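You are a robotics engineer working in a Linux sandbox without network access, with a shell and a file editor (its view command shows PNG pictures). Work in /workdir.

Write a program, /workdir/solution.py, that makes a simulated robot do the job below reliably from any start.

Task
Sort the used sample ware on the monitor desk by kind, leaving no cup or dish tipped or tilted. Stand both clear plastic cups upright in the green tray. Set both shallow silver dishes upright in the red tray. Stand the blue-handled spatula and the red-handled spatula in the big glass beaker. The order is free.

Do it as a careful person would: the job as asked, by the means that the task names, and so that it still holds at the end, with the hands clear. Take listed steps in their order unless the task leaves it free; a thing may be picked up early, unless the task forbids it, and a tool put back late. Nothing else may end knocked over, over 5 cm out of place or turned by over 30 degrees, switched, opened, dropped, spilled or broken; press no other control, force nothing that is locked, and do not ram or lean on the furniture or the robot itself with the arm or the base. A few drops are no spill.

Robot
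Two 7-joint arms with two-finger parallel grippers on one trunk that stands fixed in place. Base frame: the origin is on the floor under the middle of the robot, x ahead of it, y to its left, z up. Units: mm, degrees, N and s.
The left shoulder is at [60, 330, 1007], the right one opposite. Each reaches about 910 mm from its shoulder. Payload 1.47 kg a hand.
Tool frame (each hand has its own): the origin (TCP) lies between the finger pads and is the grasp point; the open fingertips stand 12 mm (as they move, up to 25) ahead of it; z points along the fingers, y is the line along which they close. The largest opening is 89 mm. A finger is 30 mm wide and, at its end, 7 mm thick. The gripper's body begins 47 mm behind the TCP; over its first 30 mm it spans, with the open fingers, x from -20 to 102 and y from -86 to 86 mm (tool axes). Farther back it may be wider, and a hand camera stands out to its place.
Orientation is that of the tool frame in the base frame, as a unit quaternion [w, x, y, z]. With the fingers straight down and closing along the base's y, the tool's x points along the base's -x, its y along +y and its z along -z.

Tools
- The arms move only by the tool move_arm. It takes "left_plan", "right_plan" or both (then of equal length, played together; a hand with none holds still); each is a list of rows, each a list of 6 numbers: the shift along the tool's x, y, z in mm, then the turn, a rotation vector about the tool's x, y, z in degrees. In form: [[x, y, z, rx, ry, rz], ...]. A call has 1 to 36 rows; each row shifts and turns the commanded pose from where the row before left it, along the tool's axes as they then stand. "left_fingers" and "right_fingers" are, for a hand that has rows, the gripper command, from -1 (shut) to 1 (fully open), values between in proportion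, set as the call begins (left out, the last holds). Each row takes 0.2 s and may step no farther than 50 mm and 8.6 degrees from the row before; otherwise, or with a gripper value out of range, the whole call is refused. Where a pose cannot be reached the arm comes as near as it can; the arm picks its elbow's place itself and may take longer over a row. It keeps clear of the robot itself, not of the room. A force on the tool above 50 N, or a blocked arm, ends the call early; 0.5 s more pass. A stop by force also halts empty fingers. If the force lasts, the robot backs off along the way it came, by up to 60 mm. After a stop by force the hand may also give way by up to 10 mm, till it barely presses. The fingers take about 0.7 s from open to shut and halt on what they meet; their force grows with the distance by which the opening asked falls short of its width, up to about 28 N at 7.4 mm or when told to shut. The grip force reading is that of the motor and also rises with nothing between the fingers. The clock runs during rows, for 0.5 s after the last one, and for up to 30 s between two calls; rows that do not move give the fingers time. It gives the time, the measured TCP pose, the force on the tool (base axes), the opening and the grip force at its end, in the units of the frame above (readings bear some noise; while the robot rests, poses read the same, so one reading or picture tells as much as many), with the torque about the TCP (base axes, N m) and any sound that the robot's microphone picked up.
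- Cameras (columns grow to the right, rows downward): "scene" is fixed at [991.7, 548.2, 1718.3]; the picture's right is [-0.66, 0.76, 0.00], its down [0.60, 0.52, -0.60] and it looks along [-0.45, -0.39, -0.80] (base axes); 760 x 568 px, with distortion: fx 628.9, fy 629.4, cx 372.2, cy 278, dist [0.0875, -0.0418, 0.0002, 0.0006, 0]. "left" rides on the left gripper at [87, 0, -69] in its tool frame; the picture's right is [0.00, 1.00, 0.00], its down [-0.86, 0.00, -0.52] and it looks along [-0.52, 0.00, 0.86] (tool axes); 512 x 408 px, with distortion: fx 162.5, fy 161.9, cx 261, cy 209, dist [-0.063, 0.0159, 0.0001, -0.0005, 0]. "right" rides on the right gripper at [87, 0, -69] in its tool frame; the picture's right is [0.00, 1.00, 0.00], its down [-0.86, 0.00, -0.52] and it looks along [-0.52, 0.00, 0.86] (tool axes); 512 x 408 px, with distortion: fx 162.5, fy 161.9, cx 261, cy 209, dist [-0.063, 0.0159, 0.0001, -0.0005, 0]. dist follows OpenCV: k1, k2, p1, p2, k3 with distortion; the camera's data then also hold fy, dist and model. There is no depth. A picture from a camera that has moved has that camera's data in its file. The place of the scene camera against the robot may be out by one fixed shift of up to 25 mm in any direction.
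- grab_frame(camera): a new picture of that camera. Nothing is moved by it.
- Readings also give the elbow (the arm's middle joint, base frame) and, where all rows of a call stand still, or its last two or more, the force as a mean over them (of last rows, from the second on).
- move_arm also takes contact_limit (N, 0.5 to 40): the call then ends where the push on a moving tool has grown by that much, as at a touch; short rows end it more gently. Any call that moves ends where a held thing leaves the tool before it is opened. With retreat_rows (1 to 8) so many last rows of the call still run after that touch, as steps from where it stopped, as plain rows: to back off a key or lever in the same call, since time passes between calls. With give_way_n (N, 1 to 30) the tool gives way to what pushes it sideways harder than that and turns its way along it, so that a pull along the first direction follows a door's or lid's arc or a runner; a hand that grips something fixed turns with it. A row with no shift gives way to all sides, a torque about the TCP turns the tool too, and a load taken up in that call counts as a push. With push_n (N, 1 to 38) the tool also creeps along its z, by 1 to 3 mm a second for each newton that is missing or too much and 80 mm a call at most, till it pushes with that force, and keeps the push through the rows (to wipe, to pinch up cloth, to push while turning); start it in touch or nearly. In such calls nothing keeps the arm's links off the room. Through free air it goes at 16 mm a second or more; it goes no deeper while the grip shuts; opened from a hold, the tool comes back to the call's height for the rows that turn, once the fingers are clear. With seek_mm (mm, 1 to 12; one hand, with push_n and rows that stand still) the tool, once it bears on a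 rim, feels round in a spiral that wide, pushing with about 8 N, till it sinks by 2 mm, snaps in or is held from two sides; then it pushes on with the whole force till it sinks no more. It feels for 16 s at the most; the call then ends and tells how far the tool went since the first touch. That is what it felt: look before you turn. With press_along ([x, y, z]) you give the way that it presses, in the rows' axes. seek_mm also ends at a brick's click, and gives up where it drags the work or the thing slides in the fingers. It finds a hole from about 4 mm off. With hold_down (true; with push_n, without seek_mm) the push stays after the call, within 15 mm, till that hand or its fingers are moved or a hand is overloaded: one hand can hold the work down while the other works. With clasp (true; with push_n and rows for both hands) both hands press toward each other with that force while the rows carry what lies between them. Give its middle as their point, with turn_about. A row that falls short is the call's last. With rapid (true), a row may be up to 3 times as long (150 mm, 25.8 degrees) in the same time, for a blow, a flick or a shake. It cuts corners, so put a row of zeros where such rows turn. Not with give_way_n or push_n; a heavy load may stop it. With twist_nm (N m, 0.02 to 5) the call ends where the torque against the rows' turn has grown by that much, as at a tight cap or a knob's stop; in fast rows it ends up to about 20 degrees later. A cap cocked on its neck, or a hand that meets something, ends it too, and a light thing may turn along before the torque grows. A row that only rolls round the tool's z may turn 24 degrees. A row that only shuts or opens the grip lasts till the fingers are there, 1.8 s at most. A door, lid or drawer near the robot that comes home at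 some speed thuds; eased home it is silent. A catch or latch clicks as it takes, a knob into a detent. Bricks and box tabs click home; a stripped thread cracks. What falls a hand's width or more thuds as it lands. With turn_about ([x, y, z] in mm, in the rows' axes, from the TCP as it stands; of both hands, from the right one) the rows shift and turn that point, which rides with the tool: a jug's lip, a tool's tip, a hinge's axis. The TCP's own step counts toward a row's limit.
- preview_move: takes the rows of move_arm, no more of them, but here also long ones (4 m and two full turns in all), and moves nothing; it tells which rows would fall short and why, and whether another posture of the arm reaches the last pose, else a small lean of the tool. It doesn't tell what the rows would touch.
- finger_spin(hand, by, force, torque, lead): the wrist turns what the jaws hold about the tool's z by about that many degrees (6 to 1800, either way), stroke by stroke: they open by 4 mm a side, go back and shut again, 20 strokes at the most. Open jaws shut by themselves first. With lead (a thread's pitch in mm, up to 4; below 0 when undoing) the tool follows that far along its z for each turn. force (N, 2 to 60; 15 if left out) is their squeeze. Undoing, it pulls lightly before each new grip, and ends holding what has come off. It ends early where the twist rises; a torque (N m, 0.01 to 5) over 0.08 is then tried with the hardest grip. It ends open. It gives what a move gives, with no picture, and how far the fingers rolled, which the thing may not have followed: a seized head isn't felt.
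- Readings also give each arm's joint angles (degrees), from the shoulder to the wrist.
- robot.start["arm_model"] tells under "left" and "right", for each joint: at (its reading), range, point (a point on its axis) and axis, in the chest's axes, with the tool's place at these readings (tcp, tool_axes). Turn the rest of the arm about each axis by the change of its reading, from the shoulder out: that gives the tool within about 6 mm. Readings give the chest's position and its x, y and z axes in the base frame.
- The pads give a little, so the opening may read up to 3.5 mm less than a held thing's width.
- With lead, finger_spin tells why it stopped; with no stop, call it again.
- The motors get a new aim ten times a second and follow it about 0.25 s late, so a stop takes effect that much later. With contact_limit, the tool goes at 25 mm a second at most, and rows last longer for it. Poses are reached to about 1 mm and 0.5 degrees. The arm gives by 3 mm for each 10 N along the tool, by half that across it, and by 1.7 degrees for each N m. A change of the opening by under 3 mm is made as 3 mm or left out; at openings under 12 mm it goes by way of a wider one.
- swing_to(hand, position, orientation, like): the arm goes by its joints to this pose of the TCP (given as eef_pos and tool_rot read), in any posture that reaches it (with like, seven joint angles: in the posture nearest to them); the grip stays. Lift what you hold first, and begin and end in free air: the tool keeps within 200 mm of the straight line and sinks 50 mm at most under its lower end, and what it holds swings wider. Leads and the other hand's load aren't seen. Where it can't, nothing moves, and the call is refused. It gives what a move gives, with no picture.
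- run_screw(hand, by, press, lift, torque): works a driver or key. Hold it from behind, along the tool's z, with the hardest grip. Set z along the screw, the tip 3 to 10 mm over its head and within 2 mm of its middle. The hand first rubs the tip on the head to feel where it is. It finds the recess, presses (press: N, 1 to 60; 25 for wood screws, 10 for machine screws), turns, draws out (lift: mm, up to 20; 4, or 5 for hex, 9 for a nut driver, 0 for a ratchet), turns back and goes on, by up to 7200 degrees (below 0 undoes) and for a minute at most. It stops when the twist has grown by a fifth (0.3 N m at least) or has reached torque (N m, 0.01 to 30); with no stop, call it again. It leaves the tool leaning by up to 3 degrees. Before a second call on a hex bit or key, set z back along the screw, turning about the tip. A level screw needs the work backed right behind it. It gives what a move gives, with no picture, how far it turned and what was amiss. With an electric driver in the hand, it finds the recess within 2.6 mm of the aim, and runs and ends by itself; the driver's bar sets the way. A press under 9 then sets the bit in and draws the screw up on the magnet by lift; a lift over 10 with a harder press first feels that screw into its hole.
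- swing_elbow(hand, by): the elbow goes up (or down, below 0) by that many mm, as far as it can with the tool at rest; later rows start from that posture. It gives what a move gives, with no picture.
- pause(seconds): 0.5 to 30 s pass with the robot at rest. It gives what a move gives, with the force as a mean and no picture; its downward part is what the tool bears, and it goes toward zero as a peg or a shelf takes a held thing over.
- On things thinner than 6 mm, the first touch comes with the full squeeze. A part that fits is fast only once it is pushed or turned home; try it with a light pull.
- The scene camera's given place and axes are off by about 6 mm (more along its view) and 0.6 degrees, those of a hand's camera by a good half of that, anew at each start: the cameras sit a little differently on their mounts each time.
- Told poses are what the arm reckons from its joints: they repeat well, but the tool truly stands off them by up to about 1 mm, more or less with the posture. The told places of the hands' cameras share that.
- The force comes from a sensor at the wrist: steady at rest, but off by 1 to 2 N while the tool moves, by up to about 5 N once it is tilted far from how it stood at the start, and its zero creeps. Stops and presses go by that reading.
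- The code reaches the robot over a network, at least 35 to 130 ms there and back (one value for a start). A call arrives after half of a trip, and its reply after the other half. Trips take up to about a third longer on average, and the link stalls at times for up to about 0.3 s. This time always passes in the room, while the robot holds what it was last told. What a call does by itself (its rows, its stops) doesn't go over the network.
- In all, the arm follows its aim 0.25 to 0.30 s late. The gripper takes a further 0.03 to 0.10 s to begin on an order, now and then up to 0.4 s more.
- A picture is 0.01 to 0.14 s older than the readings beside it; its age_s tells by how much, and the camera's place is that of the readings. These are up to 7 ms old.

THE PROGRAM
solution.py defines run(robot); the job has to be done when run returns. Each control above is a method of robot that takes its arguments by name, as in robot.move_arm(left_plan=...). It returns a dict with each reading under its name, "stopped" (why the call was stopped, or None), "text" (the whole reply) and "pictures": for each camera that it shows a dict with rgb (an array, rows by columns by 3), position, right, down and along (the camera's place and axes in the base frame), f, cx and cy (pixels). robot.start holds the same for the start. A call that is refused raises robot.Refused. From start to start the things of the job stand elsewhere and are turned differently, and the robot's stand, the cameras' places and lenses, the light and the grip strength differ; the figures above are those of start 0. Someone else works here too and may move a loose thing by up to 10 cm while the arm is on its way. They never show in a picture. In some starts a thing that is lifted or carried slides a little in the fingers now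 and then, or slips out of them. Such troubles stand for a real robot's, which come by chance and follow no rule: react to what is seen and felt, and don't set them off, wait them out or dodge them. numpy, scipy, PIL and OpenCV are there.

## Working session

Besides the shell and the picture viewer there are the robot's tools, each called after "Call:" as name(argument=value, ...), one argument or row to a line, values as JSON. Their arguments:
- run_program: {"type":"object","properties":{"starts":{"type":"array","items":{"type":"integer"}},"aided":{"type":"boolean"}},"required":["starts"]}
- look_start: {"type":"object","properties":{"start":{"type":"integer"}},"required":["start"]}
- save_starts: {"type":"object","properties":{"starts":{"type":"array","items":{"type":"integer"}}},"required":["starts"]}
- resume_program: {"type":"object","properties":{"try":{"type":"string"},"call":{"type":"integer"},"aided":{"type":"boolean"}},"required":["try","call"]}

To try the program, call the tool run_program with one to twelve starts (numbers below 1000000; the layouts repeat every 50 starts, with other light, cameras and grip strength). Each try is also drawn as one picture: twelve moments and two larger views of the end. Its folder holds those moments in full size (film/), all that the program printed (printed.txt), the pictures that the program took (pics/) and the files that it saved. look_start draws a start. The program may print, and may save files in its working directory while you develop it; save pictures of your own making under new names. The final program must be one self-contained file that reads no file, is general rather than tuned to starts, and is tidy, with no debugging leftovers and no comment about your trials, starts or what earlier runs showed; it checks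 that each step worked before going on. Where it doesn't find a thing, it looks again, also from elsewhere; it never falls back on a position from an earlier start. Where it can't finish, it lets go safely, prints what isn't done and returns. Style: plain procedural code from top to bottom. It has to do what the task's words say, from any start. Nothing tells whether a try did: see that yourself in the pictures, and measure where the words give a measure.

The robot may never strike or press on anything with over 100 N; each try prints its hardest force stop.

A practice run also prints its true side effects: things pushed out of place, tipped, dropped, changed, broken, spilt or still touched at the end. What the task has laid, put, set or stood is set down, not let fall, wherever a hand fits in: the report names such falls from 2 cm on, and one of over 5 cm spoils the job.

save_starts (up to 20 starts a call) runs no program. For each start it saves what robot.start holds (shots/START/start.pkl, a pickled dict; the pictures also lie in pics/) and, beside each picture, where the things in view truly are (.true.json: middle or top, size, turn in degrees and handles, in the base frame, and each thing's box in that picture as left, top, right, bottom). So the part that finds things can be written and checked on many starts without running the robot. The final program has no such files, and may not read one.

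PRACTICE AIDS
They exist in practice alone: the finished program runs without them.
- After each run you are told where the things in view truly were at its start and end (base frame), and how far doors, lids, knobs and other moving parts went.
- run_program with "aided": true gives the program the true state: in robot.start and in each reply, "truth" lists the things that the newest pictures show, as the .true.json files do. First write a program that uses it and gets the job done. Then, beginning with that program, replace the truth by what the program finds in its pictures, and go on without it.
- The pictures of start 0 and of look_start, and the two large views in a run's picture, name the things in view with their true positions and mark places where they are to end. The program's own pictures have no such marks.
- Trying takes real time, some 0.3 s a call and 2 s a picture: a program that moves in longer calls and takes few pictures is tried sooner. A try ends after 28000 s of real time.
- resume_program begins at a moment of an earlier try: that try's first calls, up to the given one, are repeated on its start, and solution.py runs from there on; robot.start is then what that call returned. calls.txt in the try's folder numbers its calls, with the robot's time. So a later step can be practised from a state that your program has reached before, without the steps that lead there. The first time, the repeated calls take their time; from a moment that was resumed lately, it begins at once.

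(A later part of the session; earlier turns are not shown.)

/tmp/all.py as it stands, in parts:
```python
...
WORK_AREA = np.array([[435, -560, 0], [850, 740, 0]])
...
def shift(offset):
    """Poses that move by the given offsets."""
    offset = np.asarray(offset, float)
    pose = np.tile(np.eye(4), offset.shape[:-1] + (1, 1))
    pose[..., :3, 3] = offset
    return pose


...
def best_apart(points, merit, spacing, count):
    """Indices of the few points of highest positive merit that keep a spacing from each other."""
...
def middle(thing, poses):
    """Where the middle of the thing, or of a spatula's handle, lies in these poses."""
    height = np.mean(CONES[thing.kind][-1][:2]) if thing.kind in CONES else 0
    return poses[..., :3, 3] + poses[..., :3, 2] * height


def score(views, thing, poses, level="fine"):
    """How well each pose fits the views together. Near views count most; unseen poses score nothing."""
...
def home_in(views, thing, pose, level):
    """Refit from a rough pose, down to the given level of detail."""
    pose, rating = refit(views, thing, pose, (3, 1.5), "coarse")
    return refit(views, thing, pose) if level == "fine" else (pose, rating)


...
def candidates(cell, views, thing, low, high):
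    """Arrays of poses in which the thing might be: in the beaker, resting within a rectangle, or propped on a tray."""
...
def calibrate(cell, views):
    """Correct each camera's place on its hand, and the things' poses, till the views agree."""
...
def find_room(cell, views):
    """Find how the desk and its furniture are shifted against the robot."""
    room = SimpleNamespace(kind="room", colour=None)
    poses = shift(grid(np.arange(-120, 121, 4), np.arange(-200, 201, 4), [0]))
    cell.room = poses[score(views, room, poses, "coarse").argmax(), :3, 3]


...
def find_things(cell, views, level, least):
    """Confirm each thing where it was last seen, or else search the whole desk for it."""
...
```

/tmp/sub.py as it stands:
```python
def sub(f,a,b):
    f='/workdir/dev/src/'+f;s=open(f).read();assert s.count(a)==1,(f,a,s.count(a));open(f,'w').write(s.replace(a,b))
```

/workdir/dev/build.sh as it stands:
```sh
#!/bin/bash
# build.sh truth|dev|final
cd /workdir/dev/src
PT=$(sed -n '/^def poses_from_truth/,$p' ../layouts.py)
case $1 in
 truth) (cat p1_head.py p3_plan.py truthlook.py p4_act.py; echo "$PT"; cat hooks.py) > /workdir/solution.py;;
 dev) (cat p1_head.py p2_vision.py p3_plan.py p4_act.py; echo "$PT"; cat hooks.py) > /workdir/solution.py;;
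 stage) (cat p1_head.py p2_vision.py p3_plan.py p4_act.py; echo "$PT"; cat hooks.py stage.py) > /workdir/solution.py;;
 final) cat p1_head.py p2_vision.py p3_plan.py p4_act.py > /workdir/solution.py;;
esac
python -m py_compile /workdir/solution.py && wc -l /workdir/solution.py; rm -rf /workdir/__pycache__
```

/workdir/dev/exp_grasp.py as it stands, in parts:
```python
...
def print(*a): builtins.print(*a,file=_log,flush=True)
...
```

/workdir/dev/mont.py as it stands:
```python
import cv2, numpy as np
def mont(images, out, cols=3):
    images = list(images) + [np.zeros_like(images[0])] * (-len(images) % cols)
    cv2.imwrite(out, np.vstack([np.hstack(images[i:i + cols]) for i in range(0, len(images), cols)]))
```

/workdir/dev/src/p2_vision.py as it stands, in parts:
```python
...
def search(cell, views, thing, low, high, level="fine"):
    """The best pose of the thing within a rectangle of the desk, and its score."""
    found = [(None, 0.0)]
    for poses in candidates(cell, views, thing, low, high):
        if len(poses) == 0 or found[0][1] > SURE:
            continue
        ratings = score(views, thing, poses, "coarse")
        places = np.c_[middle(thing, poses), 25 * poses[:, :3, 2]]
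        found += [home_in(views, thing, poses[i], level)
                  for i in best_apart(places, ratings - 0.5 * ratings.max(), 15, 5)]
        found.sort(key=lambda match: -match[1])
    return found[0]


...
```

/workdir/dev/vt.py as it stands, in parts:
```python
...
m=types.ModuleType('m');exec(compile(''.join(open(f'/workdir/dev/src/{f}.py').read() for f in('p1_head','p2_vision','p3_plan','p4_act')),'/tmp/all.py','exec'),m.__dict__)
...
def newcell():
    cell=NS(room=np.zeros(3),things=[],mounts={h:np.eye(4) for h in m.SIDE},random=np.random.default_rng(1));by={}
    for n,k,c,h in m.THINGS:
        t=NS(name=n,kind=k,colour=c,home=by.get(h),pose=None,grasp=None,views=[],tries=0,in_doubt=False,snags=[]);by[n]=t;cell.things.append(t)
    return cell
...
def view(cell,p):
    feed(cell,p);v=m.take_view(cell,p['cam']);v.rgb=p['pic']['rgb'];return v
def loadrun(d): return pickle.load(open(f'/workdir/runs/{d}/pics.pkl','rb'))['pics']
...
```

```bash
cd /workdir; cat dev/src/p4_act.py; cat /tmp/v4.py; cat dev/plantest.py; cat dev/vt.py
```

```text
# ---------------------------------------------------------------- moving

def tool_pose(cell, hand):
    """The hand's measured pose."""
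    pose = shift(cell.reading[hand + "_eef_pos"])
    pose[:3, :3] = Rotation.from_quat(np.roll(cell.reading[hand + "_tool_rot"], -1)).as_matrix()
    return pose


def joints_of(cell, hand):
    """The arm's measured joint angles."""
    return np.array(cell.reading[hand + "_joint angles"], float)


def apart(pose, other):
    """How far two poses differ, with a degree counted as a millimetre."""
    return norm((pose - other)[:3] * [40, 40, 40, 1])


def move(cell, hand, poses, step=22.0, **options):
    """Go in straight lines through the poses. True if the hand arrived without being stopped."""
    rows, here = [], tool_pose(cell, hand)
    for pose in poses:
        change = inv(here) @ pose
        spin = Rotation.from_matrix(change[:3, :3]).as_rotvec(degrees=True)
        count = int(max(norm(change[:3, 3]) / step, norm(spin) / 7)) + 1
        for back in turn(spin, -np.arange(count) / count):
            rows.append((np.r_[back[:3, :3] @ change[:3, 3], spin] / count).tolist())
        here = pose
    for first in range(0, len(rows), 36):
        cell.reading = cell.robot.move_arm(**{hand + "_plan": rows[first:first + 36]}, **options)
        if cell.reading["stopped"]:
            return False
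    return apart(tool_pose(cell, hand), here) < 5


def grip(cell, hand, gap):
    """Ask for a finger gap and wait for the fingers."""
    cell.reading = cell.robot.move_arm(**{hand + "_plan": [[0.0] * 6] * 3, hand + "_fingers": gap / 44.5 - 1})


def holds(cell, hand, thing):
    """Whether the fingers stand as they do on this thing."""
    return GAPS[thing.kind][2] < cell.reading[hand + "_finger_gap"] < GAPS[thing.kind][3]


def back_off(cell, hand, distance=HOVER):
    """Draw the hand back along its fingers."""
    move(cell, hand, [tool_pose(cell, hand) @ along(Z, -distance)])


def swing(cell, hand, joints):
    """Go by the joints to a posture. True if the arm arrived without being stopped."""
    tool = forward(cell.arms[hand], joints[None])[0][0]
    try:
        cell.reading = cell.robot.swing_to(
            hand=hand, position=tool[:3, 3].tolist(), like=joints.tolist(),
            orientation=np.roll(Rotation.from_matrix(tool[:3, :3]).as_quat(), 1).tolist())
    except cell.robot.Refused:
        return False
    return not cell.reading["stopped"]


def raise_elbow(cell, hand):
    """Free an arm that was stopped: lift the hand a little and bring the elbow back up."""
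    tool = along(Z, 15) @ tool_pose(cell, hand)
    swing(cell, hand, solve(cell.arms[hand], tool[None], joints_of(cell, hand)[None], 20, 0.6)[0][0])


def travel(cell, hand, goal):
    """Swing the empty hand to a posture, by a short way that leaves much room."""
    arm, start = cell.arms[hand], joints_of(cell, hand)
    gap = cell.reading[hand + "_finger_gap"]
    if np.abs(goal - start).max() < 3:
        return True
    ways = [[goal]]
    for lift in (10, 20, 35):
        raised = lift * (np.arange(7) == 1)
        ways += [[start - raised, goal - raised, goal], [start - raised, arm.rest, goal - raised, goal]]
    costs = []
    for way in ways:
        path = np.concatenate([np.linspace(a, b, 24) for a, b in zip([start] + way, way)])
        room = clearance(cell, hand, path, gap, None)
        blocked = room.min() < min(room[0], room[-1], 20) - 25
        costs.append(np.inf if blocked else np.exp(-room / 12).sum() + 0.3 * len(way))
    if np.isinf(min(costs)):
        return False
    way = ways[int(np.argmin(costs))]
    return all(swing(cell, hand, joints) for a, b in zip([start] + way, way)
               for joints in np.linspace(a, b, 2 + int(np.abs(b - a)[:6].max() / 45))[1:])


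def bring(cell, hand, goal):
    """Swing one hand to a posture, with the other arm out of the way."""
    other = "right" if hand == "left" else "left"
    return travel(cell, other, cell.arms[other].rest) and travel(cell, hand, goal)


# ---------------------------------------------------------------- taking and putting

def take(cell, plan):
    """Come in on the thing, correcting the aim by sight, and close the fingers on it."""
    hand, thing, planned = plan.hand, plan.thing, plan.thing.pose
    opening, squeeze = plan.opening, GAPS[thing.kind][1]
    if not bring(cell, hand, plan.hover):
        return False
    grip(cell, hand, opening)
    for back in (HOVER, 45, 0):
        aim = thing.pose
        tool = aim @ plan.grasp @ along(Z, -back)
        if back > 0:
            move(cell, hand, [tool])
        else:
            move(cell, hand, [tool @ along(Z, -42)])
            move(cell, hand, [tool], step=5, contact_limit=4)
        look(cell, hand)
        as_planned = apart(thing.pose, planned) < 15 and apart(tool_pose(cell, hand), tool) < 4
        if thing.in_doubt or may_stay(cell, thing) or not as_planned:
            back_off(cell, hand, HOVER - back)
            return False
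    if apart(thing.pose, aim) < 7:
        grip(cell, hand, squeeze)
        if holds(cell, hand, thing):
            thing.grasp = inv(aim) @ tool_pose(cell, hand)
            return True
        grip(cell, hand, opening)
    back_off(cell, hand)
    thing.in_doubt, thing.views = True, []
    look(cell, hand)
    return False


def carry(cell, hand, thing, to_home):
    """Take the held thing over its place, looking on the way. Gives its set-down pose, or None."""
    plan = plan_carry(cell, hand, joints_of(cell, hand), thing, thing.grasp, to_home)
    if plan is None:
        return None
    end = plan.end
    others = [(other, other.pose) for other in cell.things if other is not thing and other.pose is not None]
    grasp = thing.grasp
    far = norm((plan.route - plan.route[-1])[:, :3, 3], axis=1) > 110
    for leg in (plan.route[far], plan.route[~far]):
        if len(leg) == 0:
            continue
        if not move(cell, hand, leg) or not holds(cell, hand, thing):
            return None
        look(cell, hand, thing)
        if thing.grasp is not grasp or any(apart(other.pose, pose) > 12 for other, pose in others):
            return None
        if to_home and thing.home.in_doubt:
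            return None
    if to_home:
        spots = home_spots(cell, thing)
        offsets = spots - plan.spot
        if len(spots) == 0 or norm(offsets, axis=1).min() > 15:
            return None
        end = shift(offsets[norm(offsets, axis=1).argmin()]) @ end
    return end


def set_down(cell, hand, thing, end):
    """Lower the held thing till it touches. True if it touched where the floor should be."""
    tool = end @ thing.grasp
    above = along(Z, tool_pose(cell, hand)[2, 3] - tool[2, 3]) @ tool
    if not move(cell, hand, [above]):
        return False
    early, late = TOUCH_RANGE[thing.kind]
    if thing.kind == "spatula":
        early += min(8 * len(thing.snags), 22)
    for _ in range(2):
        move(cell, hand, [along(Z, -late) @ tool], step=4, contact_limit=2.5)
        if not holds(cell, hand, thing):
            return False
        if tool_pose(cell, hand)[2, 3] - tool[2, 3] < early:
            return True
    thing.snags.append(end[:3, 3])
    move(cell, hand, [above])
    return False


def put(cell, plan):
    """Lift the thing, carry it to its place, let go of it there and see how it stands."""
    hand, thing, placed = plan.hand, plan.thing, None
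    move(cell, hand, [along(Z, CARRY_HEIGHTS[0]) @ tool_pose(cell, hand)])
    for attempt in range(7):
        if placed is None and holds(cell, hand, thing):
            if cell.reading["stopped"]:
                raise_elbow(cell, hand)
            look(cell, hand, thing)
            end = carry(cell, hand, thing, plan.to_home and attempt < 4 and not thing.home.in_doubt)
            if end is not None and set_down(cell, hand, thing, end):
                placed = end
    if placed is None and holds(cell, hand, thing):
        move(cell, hand, [along(Z, -200) @ tool_pose(cell, hand)], step=4, contact_limit=3)
    thing.pose, thing.in_doubt, thing.views = placed, True, []
    grip(cell, hand, GAPS[thing.kind][4])
    back_off(cell, hand)
    look(cell, hand)


def run(robot):
    """Sort the ware, then park the arms and say what is not done."""
    cell = SimpleNamespace(robot=robot, reading=robot.start, room=np.zeros(3), things=[],
                           arms={hand: read_arm(robot.start, hand) for hand in SIDE},
                           mounts={hand: np.eye(4) for hand in SIDE}, random=np.random.default_rng(1))
    for arm in cell.arms.values():
        arm.rest = posture(arm, facing_down([340, 520 * arm.side, 1150], 0, 0)[None])[0]
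    for name, kind, colour, home in THINGS:
        home = next((thing for thing in cell.things if thing.name == home), None)
        cell.things.append(SimpleNamespace(name=name, kind=kind, colour=colour, home=home, pose=None,
                                           in_doubt=False, views=[], grasp=None, tries=0, snags=[]))

    survey(cell)
    plan = next_plan(cell)
    while plan is not None:
        plan.thing.tries += 1
        if take(cell, plan):
            put(cell, plan)
        unsure = any(thing.in_doubt for thing in cell.things) or plan.thing.tries > 1 and not is_home(plan.thing)
        plan = None if unsure else next_plan(cell)
        if plan is None:
            survey(cell)
            plan = next_plan(cell)

    for hand, arm in cell.arms.items():
        travel(cell, hand, arm.rest)
    undone = [thing.name for thing in cell.things if thing.home is not None and not is_home(thing)]
    print("Not done: " + ", ".join(undone) if undone else "All the ware is sorted.")
import sys;sys.path.insert(0,'/workdir/dev')
from vt import *
def seeded(P):
    cell=newcell();V=[view(cell,p) for p in P[:8]]
    m.find_room(cell,V);m.find_things(cell,V,'coarse',m.SEEN);m.calibrate(cell,V);m.find_things(cell,V,'fine',m.SEEN)
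    return cell
P=loadrun('028_start135');cell=seeded(P)
tall,short=cell.things[3:5];tall.pose=m.shift([600,476,788]);short.pose=None
V=[view(cell,p) for p in P[19:41]]
flat=m.stances(short)[-1]
ps=m.shift([622,584,785])@flat;r=m.score(V,short,ps,'coarse');print('true coarse',r.max(),10*r.argmax());q,f=m.home_in(V,short,ps[r.argmax()],'fine');print(m.middle(short,q),f,[round(float(m.score([v],short,q[None])[0]),2) for v in V])
for n in (11,22):
  for poses in m.candidates(cell,V[:n],short,cell.room+m.WORK_AREA[0],cell.room+m.WORK_AREA[1]):
    R=m.score(V[:n],short,poses,'coarse');pl=np.c_[m.middle(short,poses),25*poses[:,:3,2]]
    print(n,len(poses),[(np.round(pl[i,:2]).astype(int).tolist(),round(R[i],2),round(m.home_in(V[:n],short,poses[i],'fine')[1],2)) for i in m.best_apart(pl,R-0.5*R.max(),15,5)].__repr__().replace('np.float64',''))
mont([draw(V[i],[(short,q,(0,0,255))],1)[:330] for i in (0,1,2)],'/tmp/m4.png',3)
import sys,time,types,pickle,numpy as np,os
sys.path.insert(0,'/workdir/dev')
from layouts import *
m=types.ModuleType('m');exec(''.join(open(f'/workdir/dev/src/{f}.py').read() for f in('p1_head','p2_vision','p3_plan')),m.__dict__)
np.set_printoptions(suppress=True,precision=0,linewidth=200)
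NS=types.SimpleNamespace
DETAIL=float(os.environ.get('DETAIL',0))
def mk(s):
    S=pickle.load(open(f'/workdir/shots/{s}/start.pkl','rb'));P,room=poses_from_truth(m,layout(s))
    if room is None:
        room=np.zeros(3)
        for d in P.get('dish',[]):
            o=d[:2,3]-[710,-130]
            if np.abs((o+25)%50-25).max()<1.5 and -110<o.min() and o.max()<60: room=np.r_[o,0]
    cell=NS(arms={h:m.read_arm(S,h) for h in m.SIDE},room=room,random=np.random.default_rng(0),things=[])
    by={}
    for n,k,c,h in m.THINGS:
        L=P.get(n if k=='tray' else k,[]);t=NS(name=n,kind=k,colour=c,home=by.get(h),pose=L.pop(0) if L else None,tries=0,in_doubt=False,snags=[]);by[n]=t;cell.things.append(t)
    if os.environ.get('ROOM'):
        new=np.r_[eval(os.environ['ROOM']),0]
        for t in cell.things:
            if t.pose is not None: t.pose=m.shift(new-cell.room)@t.pose
        cell.room=new
    if os.environ.get('SPAT'):
        for t,x in zip(cell.things[3:7],(-45,45,-45,45)):
            if t.home.pose is not None: t.pose=t.home.pose@m.shift([x,x/4,3])
    return cell
def play(cell,s):
    out=[];t0=time.time()
    for _ in range(12):
        p=m.next_plan(cell)
        if p is None: break
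        t=p.thing;to_home=p.to_home
        arm=cell.arms[p.hand];tool=t.pose@p.grasp;q=m.posture(arm,tool[None])[0]
        c=m.plan_carry(cell,p.hand,q,t,p.grasp,to_home)
        if c is None: out.append('carry none');break
        L=m.lean_of(c.end);E=c.end@p.grasp;h=(c.route[3]@np.linalg.inv(p.grasp))[2,3]-785
        out.append(f'{t.name[:3]} {p.hand[0]}{"" if to_home else " RELAY"}{" REV" if t.kind=="spatula" and p.grasp[2,0]>0 else ""} c{p.cost:.0f} t{180-m.lean_of(tool):.0f} h{h:.0f} L{L:.0f}')
        if DETAIL and p.cost>DETAIL:
            G=m.GAPS[t.kind];qq=q[None];o=[]
            def info(qq,T,gap,held):
                cl=m.clearance(cell,p.hand,qq,gap,t)[0];hc=m.free_space(cell,m.carried(T@np.linalg.inv(p.grasp),m.skin_points(t.kind)),t).min()
                return cl,hc,min(np.minimum(qq-arm.limits[0],arm.limits[1]-qq).min(),qq[0,3]-30,150-qq[0,5])
            g=info(qq,tool,G[0],0);R=[]
            for T in c.route: qq=m.solve(arm,T[None],qq,6)[0];R.append(info(qq,T,G[3],1))
            D=[]
            for z in np.linspace(c.route[-1][2,3]-E[2,3],0,8): T=m.along(m.Z,z)@E;qq=m.solve(arm,T[None],qq,6)[0];D.append(info(qq,T,G[4],1))
            print('   ',s,t.name,p.hand,'cost %.0f'%p.cost,'grasp',np.array(g),'route',np.min(R,0),'down',np.min(D,0),'q',qq[0],'end',c.end[:3,3],'z',c.end[:3,2]*100)
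        t.pose=c.end;t.tries+=1
        if to_home and t.kind=='spatula':
            a=t.pose[:3,2]*[1,1,0];a/=np.linalg.norm(a);t.pose=m.shift(t.home.pose[:3,3]-28*a+[0,0,6])@m.turn(np.cross(m.Z,a),34)
    left=[t.name+('?' if t.pose is None or t.home.pose is None else '!!') for t in cell.things[3:] if not m.is_home(t)]
    print(s,cell.room[:2],' | '.join(out),left or '',f'{time.time()-t0:.0f}s',flush=True)
if __name__=='__main__':
    for s in map(int,sys.argv[1:]): play(mk(s),s)
"offline harness for vision"
import sys,time,types,pickle,numpy as np,cv2,os
sys.path.insert(0,'/workdir/dev')
from layouts import poses_from_truth
from mont import mont
m=types.ModuleType('m');exec(compile(''.join(open(f'/workdir/dev/src/{f}.py').read() for f in('p1_head','p2_vision','p3_plan','p4_act')),'/tmp/all.py','exec'),m.__dict__)
open('/tmp/all.py','w').write(''.join(open(f'/workdir/dev/src/{f}.py').read() for f in('p1_head','p2_vision','p3_plan','p4_act')))
np.set_printoptions(suppress=True,precision=1,linewidth=200)
NS=types.SimpleNamespace
def newcell():
    cell=NS(room=np.zeros(3),things=[],mounts={h:np.eye(4) for h in m.SIDE},random=np.random.default_rng(1));by={}
    for n,k,c,h in m.THINGS:
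        t=NS(name=n,kind=k,colour=c,home=by.get(h),pose=None,grasp=None,views=[],tries=0,in_doubt=False,snags=[]);by[n]=t;cell.things.append(t)
    return cell
def feed(cell,p):
    cell.reading=p['rep'];cell.robot=NS(grab_frame=lambda camera:{'pictures':{camera:p['pic']}})
def view(cell,p):
    feed(cell,p);v=m.take_view(cell,p['cam']);v.rgb=p['pic']['rgb'];return v
def loadrun(d): return pickle.load(open(f'/workdir/runs/{d}/pics.pkl','rb'))['pics']
def err(t,T):
    "distance to the nearest true thing of that kind"
    if t.pose is None: return None
    P,_=poses_from_truth(m,T);L=P.get(t.name if t.kind=='tray' else t.kind,[])
    if not L: return np.nan
    d=[np.linalg.norm((m.middle(t,t.pose)-m.middle(t,p))[:2]) for p in L];return min(d)
def draw(v,items,k=2):
    im=v.rgb[:,:,::-1].astype(np.float32);im=(255*(im/255)**0.8*(0.6+0.4*v.open[...,None])).astype(np.uint8);im=cv2.resize(im,None,fx=k,fy=k,interpolation=cv2.INTER_CUBIC)
    for t,pose,col in items:
        if pose is None: continue
        P,D,W=m.outline(t.kind,m.carried(np.linalg.inv(pose),v.camera[None,:3,3]))
        u,w,_=m.pixels(v,m.carried(pose[None],P))
        for a,b,c in zip(u[0],w[0],W[0]):
            if c>0.05 and abs(a)<999 and abs(b)<999: cv2.circle(im,(int((a*k+(k-1)/2)*8),int((b*k+(k-1)/2)*8)),7,col,-1,cv2.LINE_AA,3)
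    return im
```

```bash
cd /workdir; cat > /tmp/v5.py <<'E'
import sys;sys.path.insert(0,'/workdir/dev')
from vt import *
def seeded(P):
    cell=newcell();V=[view(cell,p) for p in P[:8]]
    m.find_room(cell,V);m.find_things(cell,V,'coarse',m.SEEN);m.calibrate(cell,V);m.find_things(cell,V,'fine',m.SEEN)
    return cell
P=loadrun('028_start135');cell=seeded(P)
tall,short=cell.things[3:5];tall.pose=m.shift([600,476,788]);short.pose=None
V=[view(cell,p) for p in P[19:41]]
for n in (11,22):
  for poses in m.candidates(cell,V[:n],short,cell.room+m.WORK_AREA[0],cell.room+m.WORK_AREA[1]):
    t=time.time();R=m.score(V[:n],short,poses,'coarse');pl=np.c_[m.middle(short,poses),25*poses[:,:3,2]];t1=time.time()
    L=[(np.round(pl[i,:2]).astype(int).tolist(),round(float(R[i]),2),round(float(m.home_in(V[:n],short,poses[i],'fine')[1]),2)) for i in m.best_apart(pl,R-0.5*R.max(),15,40)]
    print(n,len(poses),'%.1f %.1f'%(t1-t,time.time()-t1),[(k,*l) for k,l in enumerate(L) if l[2]>0.29])
E
OMP_NUM_THREADS=1 python3 /tmp/v5.py
```

```text
11 13538 1.6 1.4 []
11 487368 55.0 4.0 [(0, [624, 423], 0.3, 0.33), (5, [619, 583], 0.27, 0.41), (18, [607, 429], 0.23, 0.33)]
11 23730 2.9 2.7 []
22 13538 3.1 2.7 []
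22 487368 118.4 5.0 [(5, [619, 583], 0.25, 0.37)]
22 23730 4.4 5.0 []
```

```bash
cd /workdir; ls shots | wc -l; (OMP_NUM_THREADS=1 timeout 560 python3 dev/plantest.py $(seq 0 24) > /tmp/pt_a.txt 2>&1); cat /tmp/pt_a.txt | cut -c1-230
```

```text
30
0 [0. 0.] tal l c6 t25 h48 L0 | sho l c5 t10 h48 L0 | sec r c7 t20 h48 L0 | fir r c15 t20 h48 L0 | red l c9 t30 h48 L5 | blu r c22 t45 h48 L5  47s
1 [   0. -100.] tal l c7 t10 h48 L0 | sho l c5 t10 h48 L0 | fir r c8 t20 h48 L0 | sec r c12 t20 h48 L0 | red r c10 t0 h48 L5 | blu r c17 t30 h48 L5  51s
2 [0. 0.] tal l c4 t10 h48 L0 | sho l c5 t10 h48 L0 | sec r c8 t20 h48 L0 | fir r c16 t20 h48 L0 | red l c8 t30 h48 L5 | blu l RELAY c5 t20 h48 L90 | blu l c19 t0 h57 L5  61s
3 [0. 0.] tal l c5 t10 h48 L0 | sho l c5 t10 h48 L0 | fir r c9 t20 h48 L0 | sec r c13 t20 h48 L0 | blu l c12 t15 h48 L5 | red l c22 t0 h48 L5  48s
4 [   0. -100.] tal l c6 t10 h48 L0 | sho l c5 t10 h48 L0 | sec r c8 t20 h48 L0 | fir r c14 t20 h48 L0 | red l c10 t0 h48 L5 | blu l c17 t0 h48 L5  51s
5 [0. 0.] tal l c6 t10 h48 L0 | sho l c6 t10 h48 L0 | sec r c8 t20 h48 L0 | fir r c19 t20 h48 L0 | red l c13 t15 h48 L5 | blu l c20 t15 h48 L12  63s
6 [0. 0.] tal l c6 t10 h48 L0 | sho l c5 t10 h48 L0 | sec r c7 t20 h48 L0 | fir r c17 t20 h48 L0 | red l c10 t15 h48 L5 | blu l c46 t20 h70 L19  52s
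7 [0. 0.] tal l c7 t10 h48 L0 | sho l c8 t10 h48 L0 | sec r c7 t20 h48 L0 | fir r c15 t20 h48 L0 | blu l c11 t15 h48 L5 | red l c23 t0 h48 L5  44s
8 [0. 0.] tal l c6 t10 h48 L0 | sho l c6 t10 h48 L0 | sec r c8 t20 h48 L0 | fir r c19 t20 h48 L0 | red l c7 t30 h48 L5 | blu l c20 t0 h48 L5  38s
9 [  0. -50.] tal l c4 t10 h48 L0 | sho l c4 t10 h48 L0 | fir r c9 t20 h48 L0 | sec r c14 t20 h48 L0 | blu l c7 t45 h48 L5 | red l c19 t15 h48 L5  49s
10 [   0. -100.] tal l c8 t25 h48 L0 | sho l c5 t10 h48 L0 | sec r c8 t20 h48 L0 | fir r c16 t20 h48 L0 | red l c10 t0 h48 L5 | blu l c19 t0 h48 L5  37s
```

```bash
cd /workdir; python3 - <<'E'
exec(open('/tmp/sub.py').read())
sub('p2_vision.py',"ratings - 0.5 * ratings.max(), 15, 5)]","ratings - 0.5 * ratings.max(), 15, 4 + len(views))]")
E
grep -n "4 + len" dev/src/p2_vision.py
sed -i "s#open(f'/workdir/dev/src/{f}.py')#open(f'/workdir/dev/{os.environ.get(\"SRC\",\"src\")}/{f}.py')#" dev/plantest.py; sed -n 1,5p dev/plantest.py; ls shots | sort -n | tr '\n' ' '
(SRC=src_022 OMP_NUM_THREADS=1 timeout 540 python3 dev/plantest.py $(seq 0 10) > /tmp/pt_old.txt 2>&1) &
(OMP_NUM_THREADS=1 timeout 540 python3 dev/plantest.py $(seq 11 29) > /tmp/pt_b.txt 2>&1); wait; cat /tmp/pt_old.txt /tmp/pt_b.txt | cut -c1-230
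```

```text
277:                  for i in best_apart(places, ratings - 0.5 * ratings.max(), 15, 4 + len(views))]
import sys,time,types,pickle,numpy as np,os
sys.path.insert(0,'/workdir/dev')
from layouts import *
m=types.ModuleType('m');exec(''.join(open(f'/workdir/dev/{os.environ.get("SRC","src")}/{f}.py').read() for f in('p1_head','p2_vision','p3_plan')),m.__dict__)
np.set_printoptions(suppress=True,precision=0,linewidth=200)
0 1 2 3 4 5 6 7 8 9 10 11 12 13 14 15 16 17 18 19 20 21 22 23 24 25 26 27 28 29 0 [0. 0.] tal l c6 t25 h48 L0 | sho l c5 t10 h48 L0 | sec r c7 t20 h48 L0 | fir r c15 t20 h48 L0 | red l c9 t30 h48 L5 | blu r c22 t45 h48 L5  45s
1 [   0. -100.] tal l c7 t10 h48 L0 | sho l c5 t10 h48 L0 | fir r c8 t20 h48 L0 | sec r c12 t20 h48 L0 | red r c10 t0 h48 L5 | blu r c17 t30 h48 L5  36s
2 [0. 0.] tal l c4 t10 h48 L0 | sho l c5 t10 h48 L0 | sec r c8 t20 h48 L0 | fir r c16 t20 h48 L0 | red l c8 t30 h48 L5 | blu l RELAY c5 t20 h48 L90 | blu l c19 t0 h57 L5  40s
3 [0. 0.] tal l c5 t10 h48 L0 | sho l c5 t10 h48 L0 | fir r c9 t20 h48 L0 | sec r c13 t20 h48 L0 | blu l c12 t15 h48 L5 | red l c22 t0 h48 L5  37s
4 [   0. -100.] tal l c6 t10 h48 L0 | sho l c5 t10 h48 L0 | sec r c8 t20 h48 L0 | fir r c14 t20 h48 L0 | red l c10 t0 h48 L5 | blu l c17 t0 h48 L5  31s
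5 [0. 0.] tal l c6 t10 h48 L0 | sho l c6 t10 h48 L0 | sec r c8 t20 h48 L0 | fir r c19 t20 h48 L0 | red l c13 t15 h48 L5 | blu l c20 t15 h48 L12  44s
6 [0. 0.] tal l c6 t10 h48 L0 | sho l c5 t10 h48 L0 | sec r c7 t20 h48 L0 | fir r c17 t20 h48 L0 | red l c10 t15 h48 L5 | blu l c46 t20 h70 L19  43s
7 [0. 0.] tal l c7 t10 h48 L0 | sho l c8 t10 h48 L0 | sec r c7 t20 h48 L0 | fir r c15 t20 h48 L0 | blu l c11 t15 h48 L5 | red l c23 t0 h48 L5  41s
8 [0. 0.] tal l c6 t10 h48 L0 | sho l c6 t10 h48 L0 | sec r c8 t20 h48 L0 | fir r c19 t20 h48 L0 | red l c7 t30 h48 L5 | blu l c20 t0 h48 L5  40s
9 [  0. -50.] tal l c4 t10 h48 L0 | sho l c4 t10 h48 L0 | fir r c9 t20 h48 L0 | sec r c14 t20 h48 L0 | blu l c7 t45 h48 L5 | red l c19 t15 h48 L5  47s
10 [   0. -100.] tal l c8 t25 h48 L0 | sho l c5 t10 h48 L0 | sec r c8 t20 h48 L0 | fir r c16 t20 h48 L0 | red l c10 t0 h48 L5 | blu l c19 t0 h48 L5  36s
11 [0. 0.] tal l c5 t10 h48 L0 | sho l c6 t10 h48 L0 | sec r c7 t20 h48 L0 | fir r c14 t20 h48 L0 | red l c9 t15 h48 L5 | blu l c18 t0 h48 L5  36s
12 [  0. -50.] tal l c5 t10 h48 L0 | sho l c6 t10 h48 L0 | fir r c9 t20 h48 L0 | sec r c16 t20 h48 L0 | blu l c6 t30 h48 L5 | red r c20 t30 h48 L5  39s
13 [0. 0.] tal l c5 t10 h48 L0 | sho l c6 t10 h48 L0 | fir r c9 t20 h48 L0 | sec r c11 t20 h48 L0 | red l c10 t15 h48 L5 | blu l c12 t30 h48 L5  31s
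14 [  0. -50.] tal l c5 t10 h48 L0 | sho l c5 t10 h48 L0 | sec r c8 t20 h48 L0 | fir r c19 t20 h48 L0 | blu l c11 t0 h48 L5 | red l c23 t0 h48 L5  38s
15 [0. 0.] tal l c5 t40 h48 L0 | sho l c5 t10 h48 L0 | fir r c10 t20 h48 L0 | sec r c13 t20 h48 L0 | red r c9 t15 h48 L5 | blu r c17 t15 h48 L5  32s
16 [   0. -100.] sho l c7 t10 h48 L0 | tal l c9 t25 h48 L0 | fir r c8 t20 h48 L0 | sec r c15 t20 h48 L0 | red l c9 t30 h111 L5 | blu l c14 t45 h48 L5  43s
17 [0. 0.] tal l c6 t10 h48 L0 | sho l c5 t10 h48 L0 | fir r c10 t20 h48 L0 | sec r c14 t20 h48 L0 | red l c11 t15 h64 L5 | blu l c17 t0 h48 L5  45s
18 [  0. -50.] tal l c7 t10 h48 L0 | sho l c5 t10 h48 L0 | fir r c9 t20 h48 L0 | sec r c15 t20 h48 L0 | red l c6 t30 h48 L5 | blu r RELAY c3 t0 h48 L90 | blu l c19 t0 h48 L5  54s
19 [   0. -100.] tal l c6 t40 h48 L0 | sho l c5 t10 h48 L0 | sec r c7 t20 h48 L0 | fir r c16 t20 h48 L0 | red l c7 t45 h48 L5 | blu r RELAY c4 t0 h48 L90 | blu l c23 t0 h48 L5  57s
20 [0. 0.] tal l c8 t10 h48 L0 | sho l c7 t10 h48 L0 | sec r c9 t20 h48 L0 | fir r c15 t20 h48 L0 | blu l c14 t0 h48 L5 | red l REV c31 t0 h70 L5  41s
21 [0. 0.] tal l c7 t10 h48 L0 | sho l c6 t10 h48 L0 | sec r c8 t20 h48 L0 | fir r c21 t20 h48 L0 | blu l c15 t0 h48 L5 | red l c28 t0 h48 L5  39s
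22 [-50. -50.] tal l c8 t10 h48 L0 | sho l c6 t10 h48 L0 | sec r c10 t20 h48 L0 | fir r c15 t20 h48 L0 | red l c10 t15 h83 L5 | blu l c19 t0 h48 L5  38s
23 [  0. -50.] tal l c8 t25 h48 L0 | sho l c6 t10 h48 L0 | sec r c8 t20 h48 L0 | fir r c13 t20 h48 L0 | red l c10 t0 h48 L5 | blu l c21 t0 h48 L5  34s
```

```bash
cd /workdir; dev/build.sh final; awk 'length>120{print FILENAME": "FNR": "length}' solution.py; grep -n -i "truth\|open(\|pickle\|hook\|debug\|trial\|start [0-9]" solution.py; python3 -m pyflakes solution.py 2>&1 | head; md5sum solution.py; cp solution.py dev/solution_029_final.py; rm -rf dev/src_029; cp -r dev/src dev/src_029
```

```text
1209 /workdir/solution.py
python3.13: No module named pyflakes
62d9ab4df24e845e6be88654019f498e  solution.py
```

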